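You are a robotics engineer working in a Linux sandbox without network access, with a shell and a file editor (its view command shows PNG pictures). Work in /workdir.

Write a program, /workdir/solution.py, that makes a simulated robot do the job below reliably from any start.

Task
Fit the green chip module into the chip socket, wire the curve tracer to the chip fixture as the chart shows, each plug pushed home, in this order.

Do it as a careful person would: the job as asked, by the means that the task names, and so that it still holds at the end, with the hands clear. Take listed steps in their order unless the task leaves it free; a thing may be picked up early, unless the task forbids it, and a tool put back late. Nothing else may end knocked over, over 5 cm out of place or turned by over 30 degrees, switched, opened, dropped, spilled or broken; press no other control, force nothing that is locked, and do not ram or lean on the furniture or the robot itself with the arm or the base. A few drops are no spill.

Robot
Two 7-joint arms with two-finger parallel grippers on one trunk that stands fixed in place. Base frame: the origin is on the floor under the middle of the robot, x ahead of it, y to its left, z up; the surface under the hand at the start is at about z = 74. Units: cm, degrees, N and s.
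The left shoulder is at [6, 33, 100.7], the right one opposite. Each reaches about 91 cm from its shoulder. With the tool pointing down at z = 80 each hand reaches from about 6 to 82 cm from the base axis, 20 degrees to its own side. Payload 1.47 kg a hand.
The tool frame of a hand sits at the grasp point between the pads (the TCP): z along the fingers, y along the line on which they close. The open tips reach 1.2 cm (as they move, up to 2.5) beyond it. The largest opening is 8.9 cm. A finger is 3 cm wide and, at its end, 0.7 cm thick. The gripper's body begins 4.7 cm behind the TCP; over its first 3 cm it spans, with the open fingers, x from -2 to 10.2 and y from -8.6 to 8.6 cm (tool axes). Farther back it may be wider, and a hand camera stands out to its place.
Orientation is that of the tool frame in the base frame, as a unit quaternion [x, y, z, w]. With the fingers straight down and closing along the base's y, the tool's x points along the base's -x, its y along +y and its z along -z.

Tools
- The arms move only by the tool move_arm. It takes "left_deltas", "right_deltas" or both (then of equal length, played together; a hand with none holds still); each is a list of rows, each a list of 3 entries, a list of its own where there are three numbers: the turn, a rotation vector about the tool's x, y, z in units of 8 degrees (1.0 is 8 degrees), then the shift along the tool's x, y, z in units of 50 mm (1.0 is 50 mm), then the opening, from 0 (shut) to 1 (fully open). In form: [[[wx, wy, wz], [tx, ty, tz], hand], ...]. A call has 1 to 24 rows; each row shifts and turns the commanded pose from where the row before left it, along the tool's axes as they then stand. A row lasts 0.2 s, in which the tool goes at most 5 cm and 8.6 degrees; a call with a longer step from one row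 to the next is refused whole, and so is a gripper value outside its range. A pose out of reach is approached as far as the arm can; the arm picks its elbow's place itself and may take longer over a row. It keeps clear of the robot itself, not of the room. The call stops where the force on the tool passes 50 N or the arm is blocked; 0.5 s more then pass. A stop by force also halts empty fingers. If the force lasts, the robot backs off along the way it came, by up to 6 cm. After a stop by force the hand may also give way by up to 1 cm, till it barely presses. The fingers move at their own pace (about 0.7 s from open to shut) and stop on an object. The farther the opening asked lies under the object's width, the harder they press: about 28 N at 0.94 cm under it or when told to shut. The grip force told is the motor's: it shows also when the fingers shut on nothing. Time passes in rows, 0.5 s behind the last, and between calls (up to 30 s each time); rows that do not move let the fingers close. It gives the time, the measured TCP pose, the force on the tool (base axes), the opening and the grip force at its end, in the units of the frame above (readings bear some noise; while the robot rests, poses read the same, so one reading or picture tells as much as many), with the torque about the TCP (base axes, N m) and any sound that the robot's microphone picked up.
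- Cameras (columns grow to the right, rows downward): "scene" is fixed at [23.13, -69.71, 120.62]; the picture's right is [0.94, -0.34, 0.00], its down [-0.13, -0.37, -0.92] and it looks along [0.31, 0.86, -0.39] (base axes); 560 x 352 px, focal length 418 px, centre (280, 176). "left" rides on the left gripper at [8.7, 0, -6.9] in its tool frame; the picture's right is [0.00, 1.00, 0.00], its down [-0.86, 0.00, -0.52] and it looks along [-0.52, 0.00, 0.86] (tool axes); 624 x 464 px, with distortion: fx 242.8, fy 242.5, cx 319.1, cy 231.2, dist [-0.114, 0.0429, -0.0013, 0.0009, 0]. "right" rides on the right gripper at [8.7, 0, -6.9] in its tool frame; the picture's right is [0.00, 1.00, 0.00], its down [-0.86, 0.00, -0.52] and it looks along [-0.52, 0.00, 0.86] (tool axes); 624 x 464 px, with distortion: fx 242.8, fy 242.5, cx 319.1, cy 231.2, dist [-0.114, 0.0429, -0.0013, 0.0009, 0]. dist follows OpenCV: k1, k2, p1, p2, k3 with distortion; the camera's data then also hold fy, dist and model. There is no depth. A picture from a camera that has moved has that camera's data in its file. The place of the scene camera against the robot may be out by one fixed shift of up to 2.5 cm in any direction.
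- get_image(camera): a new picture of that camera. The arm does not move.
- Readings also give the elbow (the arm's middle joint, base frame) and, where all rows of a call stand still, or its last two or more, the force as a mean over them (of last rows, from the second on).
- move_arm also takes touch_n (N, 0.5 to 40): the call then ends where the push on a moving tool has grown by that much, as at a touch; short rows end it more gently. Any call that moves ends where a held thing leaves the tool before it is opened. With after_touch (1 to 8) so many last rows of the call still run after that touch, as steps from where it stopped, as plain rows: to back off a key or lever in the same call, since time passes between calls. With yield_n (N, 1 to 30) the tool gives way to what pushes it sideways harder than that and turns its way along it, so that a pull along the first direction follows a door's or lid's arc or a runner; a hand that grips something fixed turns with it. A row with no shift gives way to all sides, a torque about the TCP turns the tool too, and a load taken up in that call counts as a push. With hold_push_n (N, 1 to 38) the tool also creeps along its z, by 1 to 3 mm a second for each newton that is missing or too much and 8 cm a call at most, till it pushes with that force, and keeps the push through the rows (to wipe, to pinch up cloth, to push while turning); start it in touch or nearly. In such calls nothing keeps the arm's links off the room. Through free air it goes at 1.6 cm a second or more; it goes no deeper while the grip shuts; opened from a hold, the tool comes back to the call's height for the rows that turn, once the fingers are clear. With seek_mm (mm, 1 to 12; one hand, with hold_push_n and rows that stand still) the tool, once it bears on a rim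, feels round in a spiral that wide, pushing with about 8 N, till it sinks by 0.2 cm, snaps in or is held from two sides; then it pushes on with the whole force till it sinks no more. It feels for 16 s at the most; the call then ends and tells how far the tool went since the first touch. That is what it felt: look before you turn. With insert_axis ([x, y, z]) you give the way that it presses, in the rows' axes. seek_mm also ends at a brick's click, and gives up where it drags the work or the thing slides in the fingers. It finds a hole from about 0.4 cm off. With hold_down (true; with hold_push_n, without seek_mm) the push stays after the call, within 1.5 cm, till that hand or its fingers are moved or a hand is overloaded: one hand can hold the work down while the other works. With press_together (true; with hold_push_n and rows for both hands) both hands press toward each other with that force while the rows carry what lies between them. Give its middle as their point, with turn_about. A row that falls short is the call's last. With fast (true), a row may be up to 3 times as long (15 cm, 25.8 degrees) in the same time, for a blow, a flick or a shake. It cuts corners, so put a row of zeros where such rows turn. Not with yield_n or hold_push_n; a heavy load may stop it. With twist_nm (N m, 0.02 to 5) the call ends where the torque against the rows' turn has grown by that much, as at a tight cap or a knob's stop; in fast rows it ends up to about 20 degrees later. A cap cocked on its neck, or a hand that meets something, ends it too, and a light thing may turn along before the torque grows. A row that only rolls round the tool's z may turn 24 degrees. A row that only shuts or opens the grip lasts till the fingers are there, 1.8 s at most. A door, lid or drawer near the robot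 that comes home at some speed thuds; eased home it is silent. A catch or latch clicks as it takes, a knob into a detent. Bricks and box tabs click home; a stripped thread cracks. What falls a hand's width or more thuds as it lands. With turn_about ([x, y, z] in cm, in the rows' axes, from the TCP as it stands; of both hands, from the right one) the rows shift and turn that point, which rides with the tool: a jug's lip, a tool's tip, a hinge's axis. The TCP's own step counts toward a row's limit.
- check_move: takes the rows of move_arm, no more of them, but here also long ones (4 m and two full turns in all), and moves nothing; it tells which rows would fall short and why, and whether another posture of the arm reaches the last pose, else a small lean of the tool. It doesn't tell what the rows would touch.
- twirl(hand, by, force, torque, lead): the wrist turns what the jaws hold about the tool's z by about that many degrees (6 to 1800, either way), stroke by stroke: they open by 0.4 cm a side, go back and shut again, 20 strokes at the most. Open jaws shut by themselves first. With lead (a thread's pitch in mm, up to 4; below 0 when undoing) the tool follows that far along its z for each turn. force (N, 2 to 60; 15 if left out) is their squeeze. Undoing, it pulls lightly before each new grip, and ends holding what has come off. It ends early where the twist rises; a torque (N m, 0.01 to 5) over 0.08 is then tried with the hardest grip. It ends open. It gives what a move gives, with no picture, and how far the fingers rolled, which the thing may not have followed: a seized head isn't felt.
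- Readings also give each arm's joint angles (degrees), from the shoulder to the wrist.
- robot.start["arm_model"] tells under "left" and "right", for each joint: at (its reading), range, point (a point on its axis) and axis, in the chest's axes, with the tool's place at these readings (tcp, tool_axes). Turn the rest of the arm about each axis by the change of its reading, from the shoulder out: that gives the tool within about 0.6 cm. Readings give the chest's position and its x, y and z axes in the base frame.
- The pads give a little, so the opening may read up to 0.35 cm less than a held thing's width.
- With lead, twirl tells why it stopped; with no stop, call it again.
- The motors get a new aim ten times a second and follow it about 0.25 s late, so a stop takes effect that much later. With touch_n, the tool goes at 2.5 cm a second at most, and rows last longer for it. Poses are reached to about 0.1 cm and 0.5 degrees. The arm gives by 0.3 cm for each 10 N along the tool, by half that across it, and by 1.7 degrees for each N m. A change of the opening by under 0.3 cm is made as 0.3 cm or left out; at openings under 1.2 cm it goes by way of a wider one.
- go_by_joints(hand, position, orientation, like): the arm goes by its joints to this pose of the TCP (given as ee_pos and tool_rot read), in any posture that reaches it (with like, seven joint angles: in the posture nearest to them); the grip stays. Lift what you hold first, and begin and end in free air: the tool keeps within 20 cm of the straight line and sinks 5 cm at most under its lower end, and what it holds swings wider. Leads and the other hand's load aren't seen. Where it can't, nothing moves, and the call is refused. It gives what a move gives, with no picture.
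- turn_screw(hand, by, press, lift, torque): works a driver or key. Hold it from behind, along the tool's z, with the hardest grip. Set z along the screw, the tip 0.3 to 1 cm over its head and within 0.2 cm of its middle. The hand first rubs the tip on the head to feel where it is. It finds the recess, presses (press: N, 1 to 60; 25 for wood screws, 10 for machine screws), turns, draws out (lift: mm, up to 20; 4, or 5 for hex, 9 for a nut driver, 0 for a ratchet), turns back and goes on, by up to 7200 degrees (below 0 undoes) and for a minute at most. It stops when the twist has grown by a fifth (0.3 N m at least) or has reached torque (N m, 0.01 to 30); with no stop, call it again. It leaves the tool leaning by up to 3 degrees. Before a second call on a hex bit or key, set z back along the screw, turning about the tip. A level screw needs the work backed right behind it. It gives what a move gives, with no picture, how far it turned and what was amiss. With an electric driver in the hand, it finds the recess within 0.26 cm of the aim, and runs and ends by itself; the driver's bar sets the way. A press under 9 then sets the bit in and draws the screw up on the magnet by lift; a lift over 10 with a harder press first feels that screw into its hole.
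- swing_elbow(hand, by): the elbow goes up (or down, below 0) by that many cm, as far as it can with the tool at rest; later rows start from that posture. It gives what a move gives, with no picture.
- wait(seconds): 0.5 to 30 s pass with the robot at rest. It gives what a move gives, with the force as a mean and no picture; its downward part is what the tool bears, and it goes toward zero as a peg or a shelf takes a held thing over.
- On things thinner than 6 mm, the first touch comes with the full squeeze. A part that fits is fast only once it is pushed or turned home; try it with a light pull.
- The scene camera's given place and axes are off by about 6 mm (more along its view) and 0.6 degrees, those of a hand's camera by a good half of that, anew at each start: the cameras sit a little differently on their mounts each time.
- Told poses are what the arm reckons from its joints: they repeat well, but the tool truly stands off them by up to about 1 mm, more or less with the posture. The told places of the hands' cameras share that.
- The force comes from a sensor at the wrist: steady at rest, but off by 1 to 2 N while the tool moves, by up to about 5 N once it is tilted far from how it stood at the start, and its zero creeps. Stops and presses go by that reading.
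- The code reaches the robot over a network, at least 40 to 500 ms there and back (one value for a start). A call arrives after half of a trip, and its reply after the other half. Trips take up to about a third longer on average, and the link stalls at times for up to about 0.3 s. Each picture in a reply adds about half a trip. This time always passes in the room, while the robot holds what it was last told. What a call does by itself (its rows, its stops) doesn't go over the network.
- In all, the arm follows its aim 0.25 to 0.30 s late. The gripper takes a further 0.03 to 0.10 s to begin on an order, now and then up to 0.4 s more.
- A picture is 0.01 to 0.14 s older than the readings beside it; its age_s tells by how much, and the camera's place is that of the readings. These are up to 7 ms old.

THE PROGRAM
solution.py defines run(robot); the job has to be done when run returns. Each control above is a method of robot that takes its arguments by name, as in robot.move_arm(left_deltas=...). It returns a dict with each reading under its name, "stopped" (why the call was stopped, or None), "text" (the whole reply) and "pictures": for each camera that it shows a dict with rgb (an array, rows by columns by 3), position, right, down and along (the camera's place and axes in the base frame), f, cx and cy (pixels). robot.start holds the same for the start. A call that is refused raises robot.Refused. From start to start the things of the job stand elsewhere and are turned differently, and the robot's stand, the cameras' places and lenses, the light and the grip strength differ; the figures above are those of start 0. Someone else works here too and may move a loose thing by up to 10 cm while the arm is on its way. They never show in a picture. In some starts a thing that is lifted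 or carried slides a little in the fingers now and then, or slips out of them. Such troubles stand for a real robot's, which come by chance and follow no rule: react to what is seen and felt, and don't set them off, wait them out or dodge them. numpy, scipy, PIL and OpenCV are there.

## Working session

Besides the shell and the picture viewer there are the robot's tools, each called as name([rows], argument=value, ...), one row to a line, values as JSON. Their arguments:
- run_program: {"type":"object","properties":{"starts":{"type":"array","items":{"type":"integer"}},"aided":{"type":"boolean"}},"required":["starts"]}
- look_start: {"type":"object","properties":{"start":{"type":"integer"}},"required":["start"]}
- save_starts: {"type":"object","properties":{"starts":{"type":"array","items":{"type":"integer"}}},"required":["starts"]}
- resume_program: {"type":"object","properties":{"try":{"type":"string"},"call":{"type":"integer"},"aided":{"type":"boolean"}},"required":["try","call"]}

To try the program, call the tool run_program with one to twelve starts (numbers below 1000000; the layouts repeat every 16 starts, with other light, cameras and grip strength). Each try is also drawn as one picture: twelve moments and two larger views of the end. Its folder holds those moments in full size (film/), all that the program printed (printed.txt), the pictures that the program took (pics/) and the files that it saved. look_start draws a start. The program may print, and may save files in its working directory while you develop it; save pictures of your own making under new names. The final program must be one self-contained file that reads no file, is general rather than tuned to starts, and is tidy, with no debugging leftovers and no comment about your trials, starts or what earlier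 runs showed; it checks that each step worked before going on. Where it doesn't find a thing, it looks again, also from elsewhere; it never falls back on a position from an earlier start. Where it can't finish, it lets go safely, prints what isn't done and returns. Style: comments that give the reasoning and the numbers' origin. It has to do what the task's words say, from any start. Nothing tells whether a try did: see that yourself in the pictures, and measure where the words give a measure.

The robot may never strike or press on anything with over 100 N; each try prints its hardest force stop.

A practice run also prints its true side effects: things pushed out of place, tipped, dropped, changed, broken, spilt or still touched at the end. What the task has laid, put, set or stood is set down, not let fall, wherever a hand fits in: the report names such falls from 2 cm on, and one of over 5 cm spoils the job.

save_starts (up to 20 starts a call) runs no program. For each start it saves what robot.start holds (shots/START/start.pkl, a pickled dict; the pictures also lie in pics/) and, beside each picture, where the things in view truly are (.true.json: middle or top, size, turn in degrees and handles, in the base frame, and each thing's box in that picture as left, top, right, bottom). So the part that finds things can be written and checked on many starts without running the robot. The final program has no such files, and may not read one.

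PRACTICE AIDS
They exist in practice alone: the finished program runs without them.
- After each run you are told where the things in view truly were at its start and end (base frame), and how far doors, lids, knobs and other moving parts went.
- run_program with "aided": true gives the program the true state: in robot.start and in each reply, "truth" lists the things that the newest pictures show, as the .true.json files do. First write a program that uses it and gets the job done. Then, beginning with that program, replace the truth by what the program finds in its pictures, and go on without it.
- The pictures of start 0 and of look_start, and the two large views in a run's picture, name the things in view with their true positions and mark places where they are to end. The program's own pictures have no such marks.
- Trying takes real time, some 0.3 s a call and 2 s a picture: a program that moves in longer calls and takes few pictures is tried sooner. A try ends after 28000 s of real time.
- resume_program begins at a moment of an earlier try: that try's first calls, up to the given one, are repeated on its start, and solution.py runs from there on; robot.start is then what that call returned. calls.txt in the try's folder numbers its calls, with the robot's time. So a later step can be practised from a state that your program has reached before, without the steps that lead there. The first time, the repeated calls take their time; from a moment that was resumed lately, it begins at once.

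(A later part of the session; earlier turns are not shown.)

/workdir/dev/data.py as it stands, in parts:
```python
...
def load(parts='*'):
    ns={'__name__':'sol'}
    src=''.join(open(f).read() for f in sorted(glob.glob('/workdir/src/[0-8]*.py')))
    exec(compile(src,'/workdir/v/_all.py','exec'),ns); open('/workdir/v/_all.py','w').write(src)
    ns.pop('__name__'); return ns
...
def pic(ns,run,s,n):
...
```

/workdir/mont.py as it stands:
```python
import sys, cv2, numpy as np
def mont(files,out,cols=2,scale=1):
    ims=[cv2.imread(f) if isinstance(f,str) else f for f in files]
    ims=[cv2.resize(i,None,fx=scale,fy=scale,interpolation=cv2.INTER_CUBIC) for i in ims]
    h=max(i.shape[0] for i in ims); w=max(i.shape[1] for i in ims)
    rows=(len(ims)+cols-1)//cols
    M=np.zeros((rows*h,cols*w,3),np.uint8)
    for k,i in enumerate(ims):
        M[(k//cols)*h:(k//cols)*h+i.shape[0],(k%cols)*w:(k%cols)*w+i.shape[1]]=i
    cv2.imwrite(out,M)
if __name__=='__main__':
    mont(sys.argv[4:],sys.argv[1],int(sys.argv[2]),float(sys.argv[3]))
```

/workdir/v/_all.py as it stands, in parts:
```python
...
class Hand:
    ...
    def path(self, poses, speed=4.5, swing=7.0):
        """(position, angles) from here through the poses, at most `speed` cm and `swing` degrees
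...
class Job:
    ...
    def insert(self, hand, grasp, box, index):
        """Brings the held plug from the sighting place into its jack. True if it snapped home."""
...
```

View /workdir/v/p.png

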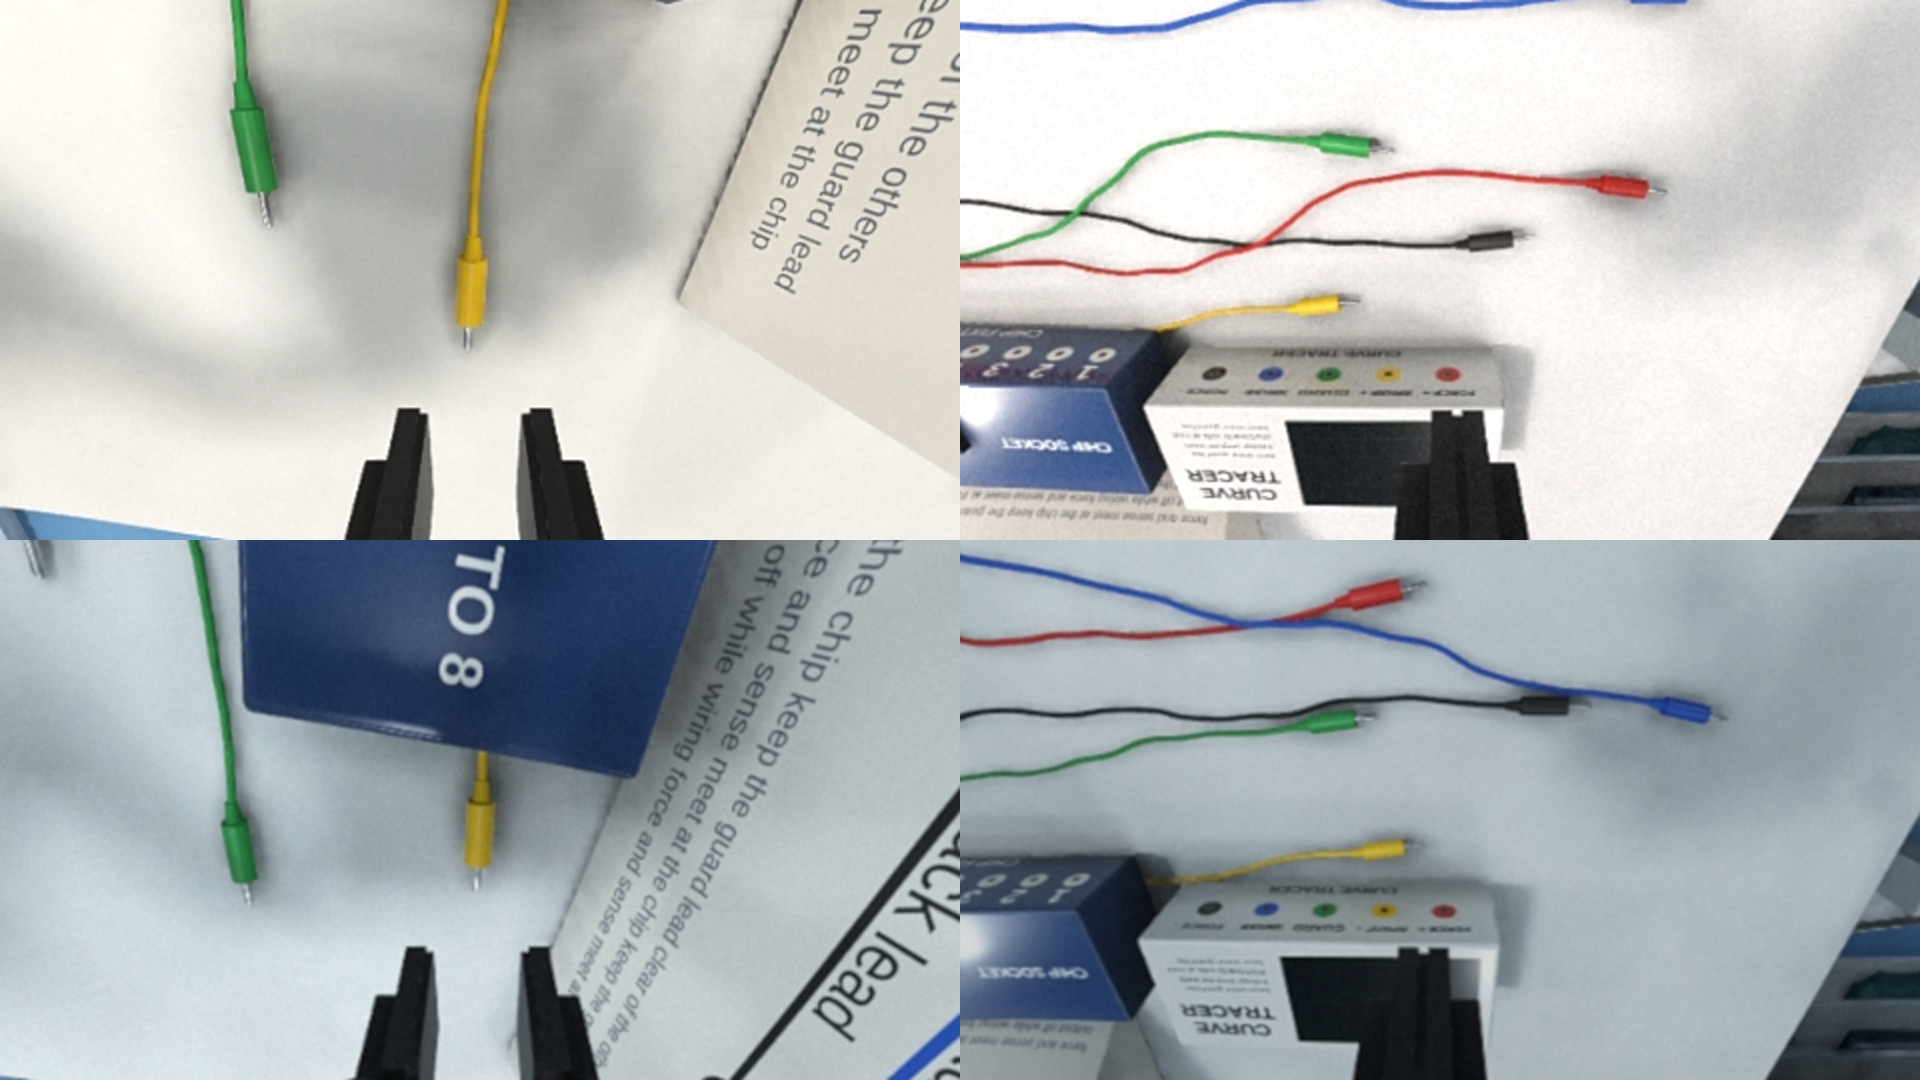

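```bash
cd /workdir; ls -d runs/* | tr '\n' ' '; for r in runs/011_* runs/012_*; do echo $r $(grep -c PIC $r/log.txt) $(grep -c experiment $r/log.txt); done
```

```text
runs/002_start0 runs/003_start0 runs/004_start0 runs/005_start0 runs/006_start0 runs/006_start11 runs/006_start3 runs/006_start4 runs/006_start6 runs/006_start7 runs/007_start10 runs/007_start14 runs/007_start3 runs/008_start14 runs/008_start3 runs/009_start16 runs/009_start17 runs/009_start18 runs/009_start19 runs/009_start20 runs/009_start21 runs/009_start22 runs/009_start23 runs/010_start24 runs/010_start25 runs/010_start26 runs/010_start27 runs/010_start28 runs/010_start29 runs/010_start30 runs/010_start31 runs/011_start32 runs/011_start36 runs/012_start10 runs/012_start14 runs/012_start2 runs/012_start3 runs/013_start48 runs/013_start49 runs/013_start50 runs/013_start51 runs/013_start53 runs/013_start55 runs/013_start56 runs/013_start57 runs/013_start58 runs/013_start60 runs/013_start62 runs/013_start63 runs/011_start32 54 0
runs/011_start36 93 0
runs/012_start10 26 85
runs/012_start14 26 84
runs/012_start2 26 83
runs/012_start3 18 45
```

```bash
cd /workdir; python3 - <<'E'
import sys; sys.path.insert(0,'dev')
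from data import *
import pickle
ims=[]
for s,n in ((14,26),(2,26),(10,26),(3,18)):
    d=pickle.load(open(f'runs/012_start{s}/p{n:03d}.pkl','rb')); im=cv2.imdecode(d['pic']['png'],1)
    ims.append(cv2.resize(im[60:330,60:560],None,fx=1.9,fy=1.9,interpolation=cv2.INTER_CUBIC))
cv2.imwrite('v/p.png',np.vstack([np.hstack(ims[:2]),np.hstack(ims[2:])]))
E
grep "#" runs/012_start14/log.txt | tail -20 | cut -c1-150;  grep "#" runs/012_start2/log.txt | tail -20 | cut -c1-150
```

```text
  # dict_keys(['stopped', 'text', 'right hand would fall short', 'truth', 'pictures']) right hand would fall short: row 3, 4, 5 (row 3: the arm is str
  # dict_keys(['stopped', 'text', 'every row is in reach', 'truth', 'pictures']) every row is in reach
  # yellow [  7.19 -19.58 -74.  ]
  # yellow wide [ 65.87 -15.16 283.  ] near [array([ 65.8 , -15.33, 279.  ])]
  # grasp {'cost': np.float64(0.0), 'position': array([ 65.7 , -14.73,  76.65]), 'angles': (np.float64(279.0), 0, 0), 'opening': 2.2, 'square': True, 
  # took [ 65.7  -14.73  76.65] (np.float64(279.0), 0, 0) short 0.04 width 1.20
  # [  4.54 -18.8    3.31] [ 3.2  5.  -2.3] True
  # [  2.12 -18.76   3.28] [ 4.7  6.3 -2.7] True
  # [ -0.24 -18.67   3.32] [ 5.3  7.4 -3.1] True
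  # [ -2.75 -18.58   3.39] [ 5.9  9.4 -3.9] True
  # [ -5.2  -18.38   3.44] [ 7.2 12.6 -4.5] True
  # [ -7.77 -18.67   3.48] [ 5.3  9.8 -3.8] True
  # [-10.13 -18.78   3.54] [ 6.5  7.6 -3.6] True
  # [-12.6  -18.84   3.53] [ 7.4  7.3 -3.6] True
  # [-14.98 -18.94   3.56] [ 8.   7.1 -3.6] True
  # [-17.4  -18.88   3.75] [ 8.5  6.9 -1.2] True
  # [-19.81 -18.97   3.73] [ 9.4  6.5 -2.8] True
  # [-19.99 -21.28   3.73] [ 6.9  9.1 -2.5] True
  # [-20.07 -23.81   3.67] [ 6.1  9.8 -4.4] True
  # [-20.1  -26.3    3.67] [ 5.7 10.1 -4.2] True
  # dict_keys(['stopped', 'text', 'right hand would fall short', 'truth', 'pictures']) right hand would fall short: row 3, 4, 5 (row 3: the arm is str
  # dict_keys(['stopped', 'text', 'every row is in reach', 'truth', 'pictures']) every row is in reach
  # yellow [  0.59 -21.45 -74.  ]
  # yellow wide [ 60.74 -23.61 275.5 ] near [array([ 60.71, -23.67, 274.5 ])]
  # grasp {'cost': np.float64(0.0), 'position': array([ 60.66, -23.07,  76.65]), 'angles': (np.float64(274.5), 0, 0), 'opening': 2.2, 'square': True, 
  # took [ 60.66 -23.07  76.65] (np.float64(274.5), 0, 0) short 0.02 width 1.24
  # [ -1.89 -20.53   3.24] [ 2.3  5.  -1.4] True
  # [ -4.25 -20.32   3.42] [ 4.2  9.1 -1.3] True
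  # [ -6.94 -20.9    3.25] [ 0.1  0.5 -0.5] True
  # [ -9.48 -20.93   3.27] [-0.1  0.3 -0.2] True
  # [-11.98 -20.85   3.23] [ 0.   0.3 -0.2] True
  # [-14.47 -20.87   3.28] [-0.2  0.5 -0.6] True
  # [-16.98 -20.87   3.29] [ 0.1  0.2 -0.2] True
  # [-19.43 -20.89   3.25] [ 0.3  0.1 -0.5] True
  # [-19.47 -23.36   3.26] [ 0.1  0.3 -0.1] True
  # [-19.45 -25.88   3.3 ] [ 0.   0.3 -0.4] True
  # [-19.4  -28.33   3.36] [0.2 0.3 0.1] True
  # [-19.49 -30.9    3.38] [-0.2  0.5 -0.4] True
  # [-19.43 -33.35   3.33] [ 0.   0.4 -0.3] True
  # [-19.43 -35.85   3.33] [-0.1  0.2 -0.6] True
```

View /workdir/v/p.png

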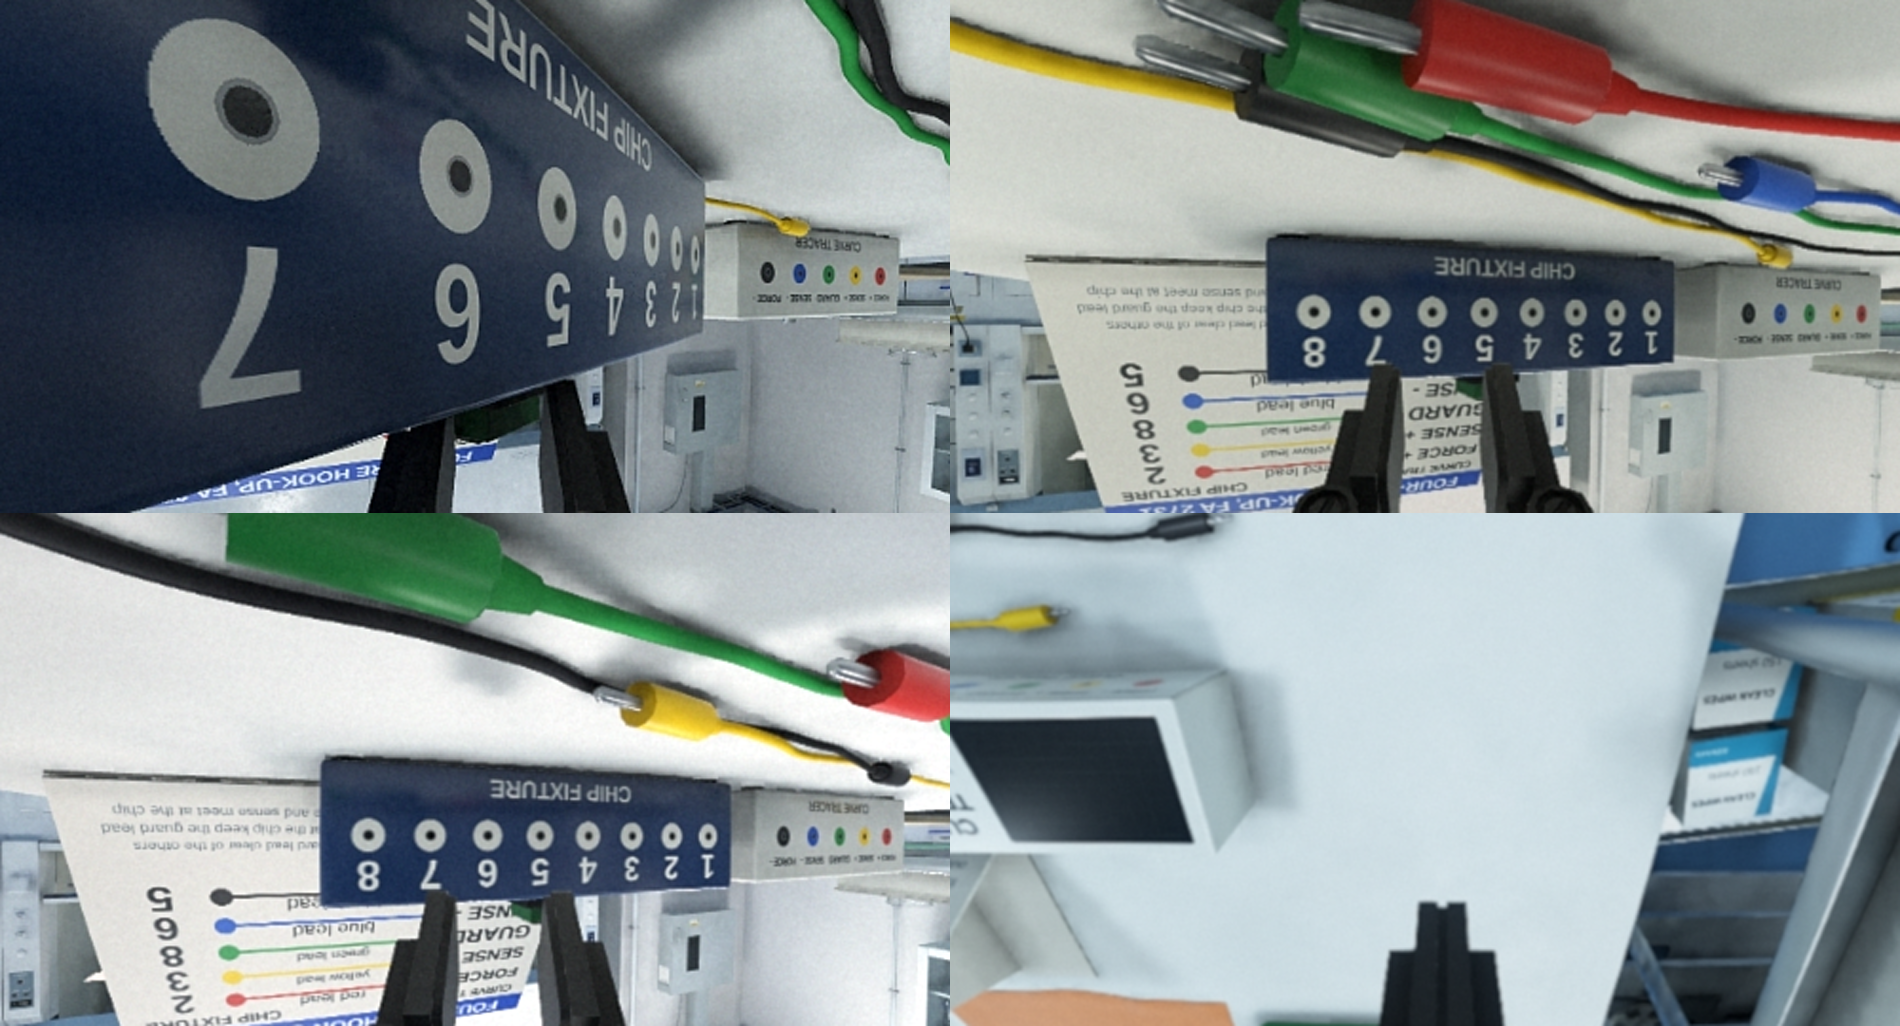

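```bash
cd /workdir; grep -n "PRINT\|  #\|PIC" runs/013_start53/log.txt | sed -E "s/np.float64//g; s/array//g" | cut -c1-190 | sed -n '/next red {.red.: \[.*yellow.*green.*blue.*black/,$p' | head -120
```

```text
277:  # next red {'red': [], 'yellow': [], 'green': ['yellow', 'black'], 'blue': ['yellow'], 'black': ['yellow', 'green']}
278:215 PIC 43 right lookout/search/seek_plug/connect
281:218 PIC 44 right hover/pick_plug/connect
282:  # red wide [ 32.5    3.74 268.5 ] near [([ 32.56,   3.61, 269.5 ])]
283:  # grasp {'cost': (6.9614121627807615), 'position': ([32.54,  1.61, 76.83]), 'angles': ((269.5), 0, 0), 'opening': 1.8, 'square': False, 'along': -2.0, 'twist': 0.0}
288:223 PIC 45 right lookout/search/seek_plug/connect
291:226 PIC 46 right hover/pick_plug/connect
292:  # red wide [ 32.44   3.8  269.5 ] near [([ 32.51,   3.63, 270.  ])]
293:  # grasp {'cost': (7.553866691589356), 'position': ([32.51,  1.63, 76.83]), 'angles': ((450.0), 0, 0), 'opening': 1.8, 'square': False, 'along': -2.0, 'twist': 0.0}
300:233 PIC 47 right lookout/search/seek_plug/connect
303:236 PIC 48 right hover/pick_plug/connect
304:  # red wide [ 32.42   3.74 270.  ] near [([ 32.5 ,   3.61, 269.5 ])]
305:  # grasp {'cost': (7.56321647644043), 'position': ([32.52,  5.61, 76.83]), 'angles': ((269.5), 0, 0), 'opening': 2.2, 'square': False, 'along': 2.0, 'twist': 0.0}
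310:241 PIC 49 right lookout/search/seek_plug/connect
313:244 PIC 50 right hover/pick_plug/connect
314:  # red wide [ 32.4    3.82 269.  ] near [([ 32.48,   3.62, 269.5 ])]
315:  # grasp {'cost': (8.189490203857423), 'position': ([32.5 ,  5.62, 76.83]), 'angles': ((449.5), 0, 0), 'opening': 2.2, 'square': False, 'along': 2.0, 'twist': 0.0}
322:251 PIC 51 right lookout/search/seek_plug/connect
325:254 PIC 52 right hover/pick_plug/connect
326:  # red wide [ 32.37   3.76 270.5 ] near [([ 32.47,   3.63, 270.5 ])]
327:  # grasp {'cost': (7.117511062622071), 'position': ([32.45,  5.63, 76.83]), 'angles': ((270.5), 0, 0), 'opening': 2.2, 'square': False, 'along': 2.0, 'twist': 0.0}
332:259 PIC 53 right lookout/search/seek_plug/connect
335:262 PIC 54 right hover/pick_plug/connect
336:  # red wide [ 32.44   3.79 270.5 ] near [([ 32.45,   3.6 , 270.5 ])]
337:  # grasp {'cost': (7.1205918502807615), 'position': ([32.47,  1.6 , 76.83]), 'angles': ((270.5), 0, 0), 'opening': 1.8, 'square': False, 'along': -2.0, 'twist': 0.0}
342:267 PIC 55 right lookout/search/seek_plug/connect
345:270 PIC 56 right hover/pick_plug/connect
346:  # red wide [ 32.36   3.85 270.5 ] near [([ 32.42,   3.62, 270.5 ])]
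347:  # grasp {'cost': (7.790834732055664), 'position': ([32.44,  1.62, 76.83]), 'angles': ((450.5), 0, 0), 'opening': 1.8, 'square': False, 'along': -2.0, 'twist': 0.0}
354:277 PIC 57 right lookout/search/seek_plug/connect
357:280 PIC 58 right hover/pick_plug/connect
358:  # red wide [ 32.36   3.81 270.5 ] near [([ 32.43,   3.64, 270.  ])]
359:  # grasp {'cost': (9.389620650477164), 'position': ([32.19,  5.04, 76.92]), 'angles': ((270.0), 0, 6), 'opening': 1.8, 'square': False, 'along': 1.4, 'twist': 0.0}
364:285 PIC 59 right lookout/search/seek_plug/connect
367:288 PIC 60 right hover/pick_plug/connect
368:  # red wide [ 32.36   3.75 270.  ] near [([ 32.43,   3.63, 270.  ])]
369:  # grasp {'cost': (8.090448265075684), 'position': ([32.43,  5.63, 76.83]), 'angles': ((450.0), 0, 0), 'opening': 2.2, 'square': False, 'along': 2.0, 'twist': 0.0}
376:295 PIC 61 right lookout/search/seek_plug/connect
379:298 PIC 62 right hover/pick_plug/connect
380:  # red wide [ 32.39   3.81 270.5 ] near [([ 32.45,   3.65, 271.  ])]
381:  # grasp {'cost': (9.685620749659295), 'position': ([32.19,  5.04, 76.92]), 'angles': ((451.0), 0, -6), 'opening': 1.8, 'square': False, 'along': 1.4, 'twist': 0.0}
388:305 PIC 63 right lookout/search/seek_plug/connect
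391:308 PIC 64 right hover/pick_plug/connect
392:  # red wide [ 32.35   3.79 270.  ] near [([ 32.4 ,   3.66, 270.5 ])]
393:  # grasp {'cost': (9.882451591491698), 'position': ([32.41,  2.46, 76.83]), 'angles': ((270.5), 0, 0), 'opening': 1.8, 'square': False, 'along': -1.2, 'twist': 0.0}
398:313 PIC 65 right lookout/search/seek_plug/connect
401:316 PIC 66 right hover/pick_plug/connect
402:  # red wide [ 32.35   3.8  270.  ] near [([ 32.42,   3.65, 270.  ])]
403:  # grasp {'cost': (7.221292762756348), 'position': ([32.42,  5.65, 76.83]), 'angles': ((270.0), 0, 0), 'opening': 2.2, 'square': False, 'along': 2.0, 'twist': 0.0}
407:PRINT Trouble: the red plug would not go into the chip fixture
409:321 PIC 67 right lookout/survey
410:  # next yellow {'yellow': [], 'green': ['yellow', 'black'], 'blue': ['yellow'], 'black': ['yellow', 'green']}
411:322 PIC 68 right lookout/search/seek_plug/connect
414:325 PIC 69 right hover/pick_plug/connect
415:  # yellow wide [ 48.91   0.48 251.  ] near [([ 48.83,   0.29, 250.5 ])]
416:  # grasp None
417:  # rake [48.83  0.29 74.6 ] gap 3.655255762628382 (268.4364157628695, 0, 35)
423:331 PIC 70 right lookout/search/seek_plug/connect
426:334 PIC 71 right hover/pick_plug/connect
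427:  # yellow wide [ 45.72   0.29 238.  ] near [([ 45.65,   0.16, 238.  ])]
428:  # grasp {'cost': (1.2694107294082642), 'position': ([45.96,  0.67, 76.83]), 'angles': ((238.0), 0, 0), 'opening': 2.2, 'square': False, 'along': 0.6, 'twist': 0.0}
433:  # took [45.96  0.67 76.83] ((238.0), 0, 0) short 0.05 width 1.25
434:  # lay yellow [-7.96  6.1   0.  ] beyond -inf
440:344 PIC 72 right lookout/search/seek_plug/connect
443:347 PIC 73 right hover/pick_plug/connect
444:  # yellow wide [ 44.82   8.37 238.  ] near [([ 44.77,   8.23, 237.5 ])]
445:  # grasp {'cost': (0.0), 'position': ([45.09,  8.74, 76.65]), 'angles': ((237.5), 0, 0), 'opening': 2.2, 'square': True, 'along': 0.0, 'twist': 0.0}
450:  # took [45.09  8.74 76.65] ((237.5), 0, 0) short 0.11 width 1.19
452:353 PIC 74 right insert/connect
453:  # sighted True [ 0.09  0.09 -0.05]
457:  # aim error [-0.   -0.   -0.01]
459:  # touch at -0.03 [-0.   -0.01  0.06] [-1.1 -0.3  0.2]
461:  # seek to 1.11 [-0.   -0.    0.42]
465:  # home True depth 1.58 force 9.6 [-0.   -0.02  0.41]
469:365 PIC 75 right inspect/connect
470:  # inspect chip fixture 2 3.25 [ 0.01 -0.01 -0.01]
472:367 PIC 76 right lookout/survey
473:  # next green {'green': ['black'], 'blue': [], 'black': ['green']}
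476:370 PIC 77 right hover/pick_plug
477:  # black wide [ 40.43  -7.99 265.  ] near [([ 40.44,  -7.99, 264.5 ])]
478:  # grasp {'cost': (0.0), 'position': ([40.5 , -7.4 , 76.65]), 'angles': ((264.5), 0, 0), 'opening': 2.2, 'square': True, 'along': 0.0, 'twist': 0.0}
483:  # took [40.5  -7.4  76.65] ((264.5), 0, 0) short 0.09 width 1.25
484:  # lay black [-15.29 -17.89   0.  ] beyond 16.049999999999997
490:380 PIC 78 right lookout/survey
491:  # next green {'green': [], 'blue': [], 'black': ['green']}
492:381 PIC 79 right lookout/search/seek_plug/connect
495:384 PIC 80 right hover/pick_plug/connect
496:  # green wide [ 46.34  -7.62 289.  ] near [([ 46.34,  -7.61, 288.  ])]
497:  # grasp {'cost': (0.40000000000000013), 'position': ([46.16, -7.04, 76.65]), 'angles': ((288.0), 0, 0), 'opening': 1.8, 'square': True, 'along': 0.0, 'twist': 0.0}
502:  # took [46.16 -7.04 76.65] ((288.0), 0, 0) short 0.01 width 1.25
504:390 PIC 81 right insert/connect
505:  # sighted True [-0.03  0.03  0.14]
509:  # aim error [-0.   -0.03  0.03]
511:  # touch at 0.43 [0.   0.05 0.15] [-3.  -0.9 -1.8]
519:  # home True depth 1.71 force 17.2 [0.   0.06 0.18]
523:405 PIC 82 right inspect/connect
524:  # inspect chip fixture 7 3.3 [0.06 0.05 0.17]
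526:407 PIC 83 right lookout/survey
527:  # next blue {'blue': [], 'black': []}
528:408 PIC 84 right lookout/search/seek_plug/connect
531:411 PIC 85 right hover/pick_plug/connect
532:  # blue wide [ 33.74   3.43 273.5 ] near [([ 33.76,   3.3 , 273.  ])]
533:  # grasp {'cost': (5.00382568359375), 'position': ([33.87,  1.3 , 76.83]), 'angles': ((273.0), 0, 0), 'opening': 2.2, 'square': False, 'along': -2.0, 'twist': 0.0}
538:416 PIC 86 right lookout/search/seek_plug/connect
541:419 PIC 87 right hover/pick_plug/connect
542:  # blue wide [ 33.75   3.47 274.  ] near [([ 33.78,   3.31, 273.5 ])]
543:  # grasp {'cost': (5.279166812896729), 'position': ([33.9 ,  1.31, 76.83]), 'angles': ((453.5), 0, 0), 'opening': 2.2, 'square': False, 'along': -2.0, 'twist': 0.0}
550:426 PIC 88 right lookout/search/seek_plug/connect
553:429 PIC 89 right hover/pick_plug/connect
554:  # blue wide [ 33.73   3.49 274.5 ] near [([ 33.79,   3.31, 273.5 ])]
555:  # grasp {'cost': (4.388146181106567), 'position': ([33.91,  1.31, 76.83]), 'angles': ((273.5), 0, 0), 'opening': 2.2, 'square': False, 'along': -2.0, 'twist': 0.0}
560:434 PIC 90 right lookout/search/seek_plug/connect
563:437 PIC 91 right hover/pick_plug/connect
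564:  # blue wide [ 33.77   3.49 273.5 ] near [([ 33.79,   3.3 , 273.5 ])]
565:  # grasp {'cost': (4.914167518615723), 'position': ([33.91,  1.3 , 76.83]), 'angles': ((453.5), 0, 0), 'opening': 2.2, 'square': False, 'along': -2.0, 'twist': 0.0}
572:444 PIC 92 right lookout/search/seek_plug/connect
575:447 PIC 93 right hover/pick_plug/connect
576:  # blue wide [ 33.72   3.48 273.  ] near [([ 33.82,   3.3 , 273.5 ])]
577:  # grasp {'cost': (7.30004077911377), 'position': ([33.89,  2.1 , 76.83]), 'angles': ((273.5), 0, 0), 'opening': 1.8, 'square': False, 'along': -1.2, 'twist': 0.0}
582:452 PIC 94 right lookout/search/seek_plug/connect
```

```bash
cd /workdir; ./lg 013 53 278 312; python3 - <<'E'
import sys; sys.path.insert(0,'dev')
from data import *
ns=load()
ims=[]
for s,n in ((53,8),(53,43),(53,44),(53,85)):
    v,b=pic(ns,13,s,n)
    ims.append(cv2.resize(v.rgb[:400,:,::-1],None,fx=1.5,fy=1.5,interpolation=cv2.INTER_CUBIC))
cv2.imwrite('v/p.png',np.vstack([np.hstack(ims[:2]),np.hstack(ims[2:])]))
E
```

```text
215 PIC 43 right lookout/search/seek_plug/connect
216 check every row is in reach
217 [338/760] R travel/hover/pick_plug/connect 14  [32.55, 3.74, 86.92] F [0.3, 0.1, 0.2] w 2.2 j [52, 5, 3, -34]  
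218 PIC 44 right hover/pick_plug/connect
  # red wide [ 32.5    3.74 268.5 ] near [([ 32.56,   3.61, 269.5 ])]
  # grasp {'cost': (6.9614121627807615), 'position': ([32.54,  1.61, 76.83]), 'angles': ((269.5), 0, 0), 'opening': 1.8, 'square': False, 'along': -2.0, 'twist': 0.0}
219 [340/762] R travel/take/pick_plug/connect 3  [32.59, 1.51, 79.17] F [-0.1, -0.2, 0.8] w 1.8 j [50, 11, 2, -36]  
220 [341/763] R take/pick_plug/connect 1  [32.52, 1.65, 78.5] F [0.2, 0.2, 0.4] w 1.8 j [50, 12, 2, -36]  
221 [343/766] R take/pick_plug/connect 5 {'touch_n': 4} [32.55, 1.67, 77.72] F [-0.1, -0.3, 0.8] w 1.8 j [50, 14, 3, -36] STOP 
222 [347/769] R travel/lookout/search/seek_plug/connect 16  [41.34, -4.92, 99.49] F [0.1, -0.2, 0.4] w 1.8 j [43, -5, -4, -141]  
223 PIC 45 right lookout/search/seek_plug/connect
224 check every row is in reach
225 [351/773] R travel/hover/pick_plug/connect 13  [32.38, 3.67, 86.91] F [0.1, -0.5, 0.5] w 2.2 j [48, 5, 6, -35]  
226 PIC 46 right hover/pick_plug/connect
  # red wide [ 32.44   3.8  269.5 ] near [([ 32.51,   3.63, 270.  ])]
  # grasp {'cost': (7.553866691589356), 'position': ([32.51,  1.63, 76.83]), 'angles': ((450.0), 0, 0), 'opening': 1.8, 'square': False, 'along': -2.0, 'twist': 0.0}
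227 [357/777] R travel/take/pick_plug/connect 24  [32.53, 1.84, 86.96] F [0.2, -0.1, 0.3] w 1.8 j [49, 2, 4, 129]  
228 [359/779] R travel/take/pick_plug/connect 4  [32.57, 1.63, 79.18] F [0.2, -0.1, 0.4] w 1.8 j [55, 11, -2, 142]  
229 [360/779] R take/pick_plug/connect 1  [32.47, 1.7, 78.41] F [0.2, 0.0, 0.6] w 1.8 j [55, 12, -2, 142]  
230 [361/783] R take/pick_plug/connect 4 {'touch_n': 4} [32.53, 1.75, 77.73] F [-0.2, 0.0, 1.6] w 1.8 j [55, 14, -2, 142] STOP 
231 [367/788] R travel/lookout/search/seek_plug/connect 24  [37.29, -1.88, 93.74] F [0.4, 0.1, 0.2] w 1.8 j [49, -3, -5, -10]  
232 [371/791] R travel/lookout/search/seek_plug/connect 18  [41.38, -4.98, 99.5] F [-0.1, -0.1, 0.3] w 1.8 j [48, -5, -10, -141]  
233 PIC 47 right lookout/search/seek_plug/connect
234 check every row is in reach
235 [375/794] R travel/hover/pick_plug/connect 13  [32.32, 3.67, 86.85] F [0.1, -0.3, 0.7] w 2.2 j [53, 4, 1, -35]  
236 PIC 48 right hover/pick_plug/connect
  # red wide [ 32.42   3.74 270.  ] near [([ 32.5 ,   3.61, 269.5 ])]
  # grasp {'cost': (7.56321647644043), 'position': ([32.52,  5.61, 76.83]), 'angles': ((269.5), 0, 0), 'opening': 2.2, 'square': False, 'along': 2.0, 'twist': 0.0}
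237 [377/796] R travel/take/pick_plug/connect 3  [32.53, 5.6, 79.25] F [0.6, -0.4, 0.8] w 2.2 j [53, 16, 2, -33]  
238 [378/797] R take/pick_plug/connect 1  [32.56, 5.65, 78.47] F [0.0, -0.3, 0.5] w 2.2 j [53, 17, 2, -33]  
239 [380/800] R take/pick_plug/connect 5 {'touch_n': 4} [32.58, 5.62, 77.68] F [0.3, 0.0, 1.6] w 2.2 j [53, 18, 2, -33] STOP 
240 [384/804] R travel/lookout/search/seek_plug/connect 16  [41.43, -4.92, 99.46] F [0.0, -0.3, 0.2] w 2.2 j [41, -4, -3, -141]  
241 PIC 49 right lookout/search/seek_plug/connect
242 check every row is in reach
243 [388/808] R travel/hover/pick_plug/connect 13  [32.32, 3.82, 86.95] F [0.2, -0.2, 0.7] w 2.2 j [47, 5, 8, -34]  
```

View /workdir/v/p.png

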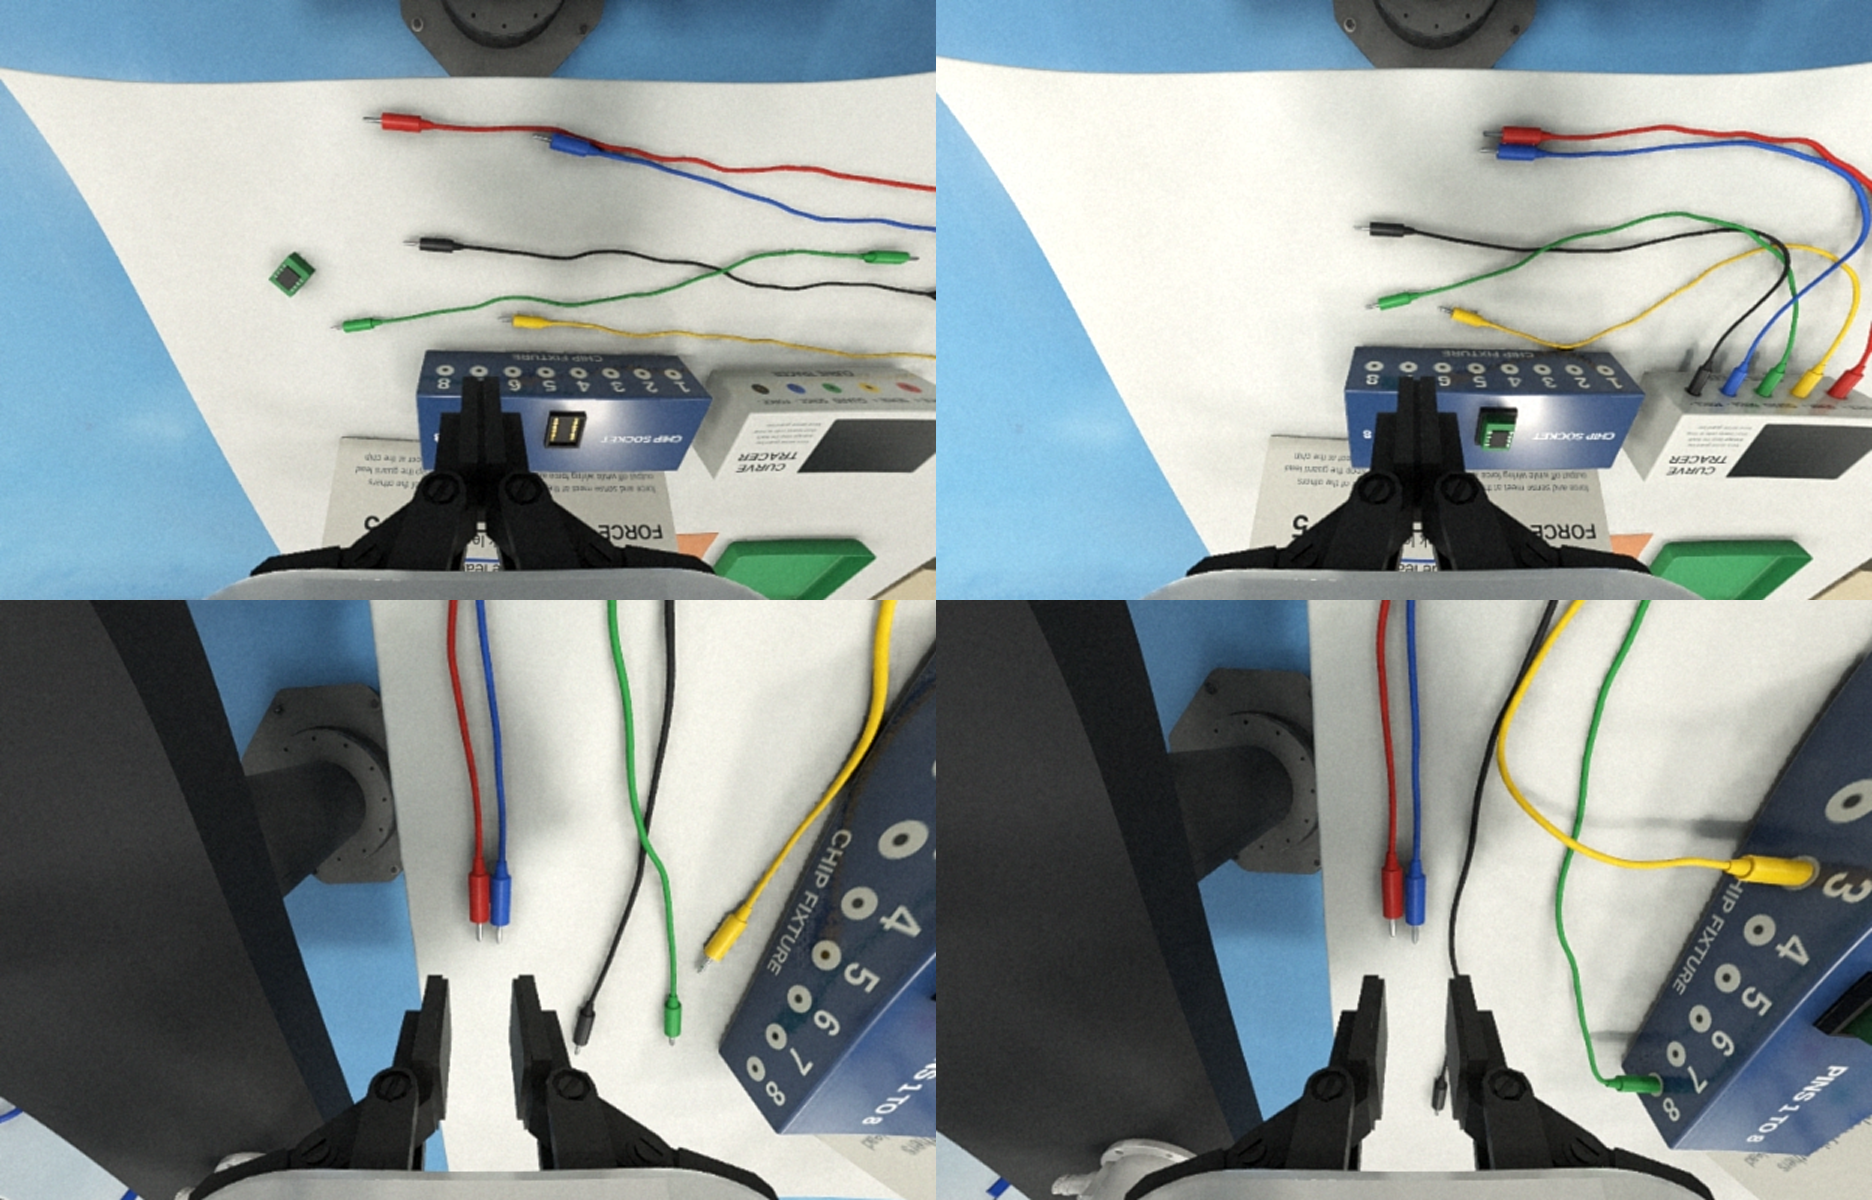

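```bash
cd /workdir; ./lg 013 63 24 80; ./pv 13 63 10 11 12 13 14 15
```

```text
21 [33/47] R travel/chip_seated/fit_chip 7  [66.62, 3.43, 95.99] F [0.0, -0.2, 0.2] w 0.0 j [34, 58, -6, -146]  right hand out of reach, approached as far as the arm can: row 7 (row 7: the arm is stretched; short by 1.7 cm and 4.0
  # REFUSED go_by_joints it found no way there; nothing moved
23 PIC 10 right chip_seated/fit_chip
  # chip seated? 0.00023366336 [0.38 0.   0.  ]
24 [36/52] R travel/lookout/search/fit_chip 4  [52.31, -2.61, 99.42] F [0.1, -0.1, 0.1] w 0.0 j [36, 15, -3, -147]  
25 PIC 11 right lookout/search/fit_chip
26 check right hand would fall short: row 5 (row 5: the arm is stretched; short by 1.3 cm and 3.0 degrees; no clear posture reaches the last pose from here; it does with
  # limber 86.0 [35.9, 15.3, -3.1, 93.2, 1.2, 71.4, -147.2]
27 [39/57] R travel/limber/fit_chip 1  [52.31, -2.77, 99.54] F [0.1, 0.2, 0.3] w 0.0 j [36, 15, -3, -148]  
28 [40/58] R unwind/limber/fit_chip 0  [52.24, -2.65, 99.55] F [-0.9, 0.8, 0.2] w 0.0 j [31, 15, 2, -147]  
29 check right hand would fall short: row 5 (row 5: the arm is stretched; short by 1.4 cm and 4.0 degrees; no clear posture reaches the last pose from here; it does with
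  # limber 30.0 [31.0, 15.1, 2.5, 93.3, -0.4, 71.5, -146.7]
30 [42/60] R travel/limber/fit_chip 1  [52.41, -2.65, 99.44] F [0.1, 0.2, 0.0] w 0.0 j [31, 16, 3, -146]  
31 [43/62] R unwind/limber/fit_chip 0  [52.36, -2.67, 99.49] F [0.1, -0.1, -0.1] w 0.0 j [27, 15, 7, -145]  
32 check right hand would fall short: row 5 (row 5: the arm is stretched; short by 1.3 cm and 3.0 degrees; no clear posture reaches the last pose from here; it does with
33 [46/65] R travel/hover/fit_chip 6  [71.37, -16.21, 89.13] F [0.2, 0.1, -0.1] w 0.0 j [15, 47, -2, -127]  
34 PIC 12 right hover/fit_chip
  # chip [ 71.01 -15.93  46.  ] socket [  3.86   0.07 -74.  ]
35 [51/72] R travel/take/fit_chip 16  [71.03, -16.0, 79.64] F [0.0, 0.1, 0.2] w 3.8 j [24, 52, -15, -38]  
36 [53/74] R take/fit_chip 1  [70.99, -16.0, 78.86] F [0.0, -0.2, 0.2] w 3.8 j [24, 53, -15, -38]  
37 [54/75] R take/fit_chip 4 {'touch_n': 4} [71.02, -15.88, 77.31] F [-0.1, 0.6, 0.0] w 3.8 j [24, 54, -14, -38]  
38 [56/77] R grip/take/fit_chip 1  [71.02, -15.88, 77.33] F [-0.2, 0.7, 0.1] w 2.6 j [24, 54, -14, -38]  
  # took [ 71.01 -15.93  77.28] ((226.0), 0, 0) short 0.06 width 2.60
39 [61/84] R seat_chip/fit_chip 23  [67.95, 2.79, 87.47] F [-0.2, 0.0, -0.1] w 0.0 j [29, 69, 4, -136] STOP right hand out of reach, approached as far as the arm can: row 22 (row 22: the arm is stretched; short by 0.5 cm and 3.0 d
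40 [62/85] R travel/chip_seated/fit_chip 2  [67.65, 2.83, 88.29] F [-0.2, 0.4, 0.2] w 0.0 j [29, 70, 4, -137]  right hand out of reach, approached as far as the arm can: row 1 (row 1: the arm is stretched; short by 2.9 cm and 4.0 
  # REFUSED go_by_joints it found no way there; nothing moved
42 PIC 13 right chip_seated/fit_chip
  # chip seated? 0.00068245473 [-0.53  0.74  6.  ]
43 [66/90] R travel/lookout/search/fit_chip 5  [52.31, -2.74, 99.4] F [-0.1, 0.4, 0.1] w 0.0 j [28, 15, 6, -145]  
44 PIC 14 right lookout/search/fit_chip
45 [68/94] R travel/lookout/search/fit_chip 4  [54.18, -19.8, 99.56] F [0.1, 0.0, 0.2] w 0.0 j [15, 5, 0, -165]  
46 PIC 15 right lookout/search/fit_chip
47 [70/96] L make_way/travel/lookout/search/fit_chip 2  [54.16, 45.4, 99.64] F [-0.2, -0.7, 0.5] w 0.0 j [93, -44, -84, -163]  
48 [72/99] R travel/lookout/search/fit_chip 8  [49.69, 15.53, 99.54] F [0.2, 0.0, 0.6] w 0.0 j [43, 40, 10, -129]  
49 PIC 16 right lookout/search/fit_chip
50 [74/102] R make_way/travel/lookout/search/fit_chip 2  [49.66, 11.58, 99.52] F [0.6, 0.0, 0.2] w 0.0 j [39, 32, 10, -132]  
51 [76/103] L travel/lookout/search/fit_chip 1  [54.08, 41.45, 99.52] F [0.1, -0.2, 0.1] w 0.0 j [94, -42, -82, -159]  
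52 PIC 17 left lookout/search/fit_chip
53 [79/106] R travel/lookout/search/fit_chip 9  [64.95, -22.64, 99.46] F [0.5, 0.4, 0.3] w 0.0 j [10, 25, 0, -170]  
54 PIC 18 right lookout/search/fit_chip
55 [81/110] R travel/lookout/search/fit_chip 6  [43.71, -9.99, 99.46] F [0.1, 0.5, 0.7] w 0.0 j [21, -7, 10, -149]  
56 PIC 19 right lookout/search/fit_chip
57 [84/113] L travel/lookout/search/fit_chip 4  [57.1, 58.46, 99.57] F [-0.1, -0.1, 0.2] w 0.0 j [100, -54, -91, -175]  
58 PIC 20 left lookout/search/fit_chip
59 [86/116] L travel/lookout/search/fit_chip 3  [63.28, 59.42, 99.45] F [0.2, -0.7, 0.2] w 0.0 j [121, -78, -66, -176]  left hand out of reach, approached as far as the arm can: row 2 (row 2: joint 7 at its end (1 is at the should
60 [94/123] L unwind/travel/lookout/search/fit_chip 0  [68.06, 60.56, 99.51] F [-0.2, 0.1, 0.3] w 0.0 j [-13, 61, -52, 147]  
61 PIC 21 left lookout/search/fit_chip
PRINT Not finished: the chip module was not found
```

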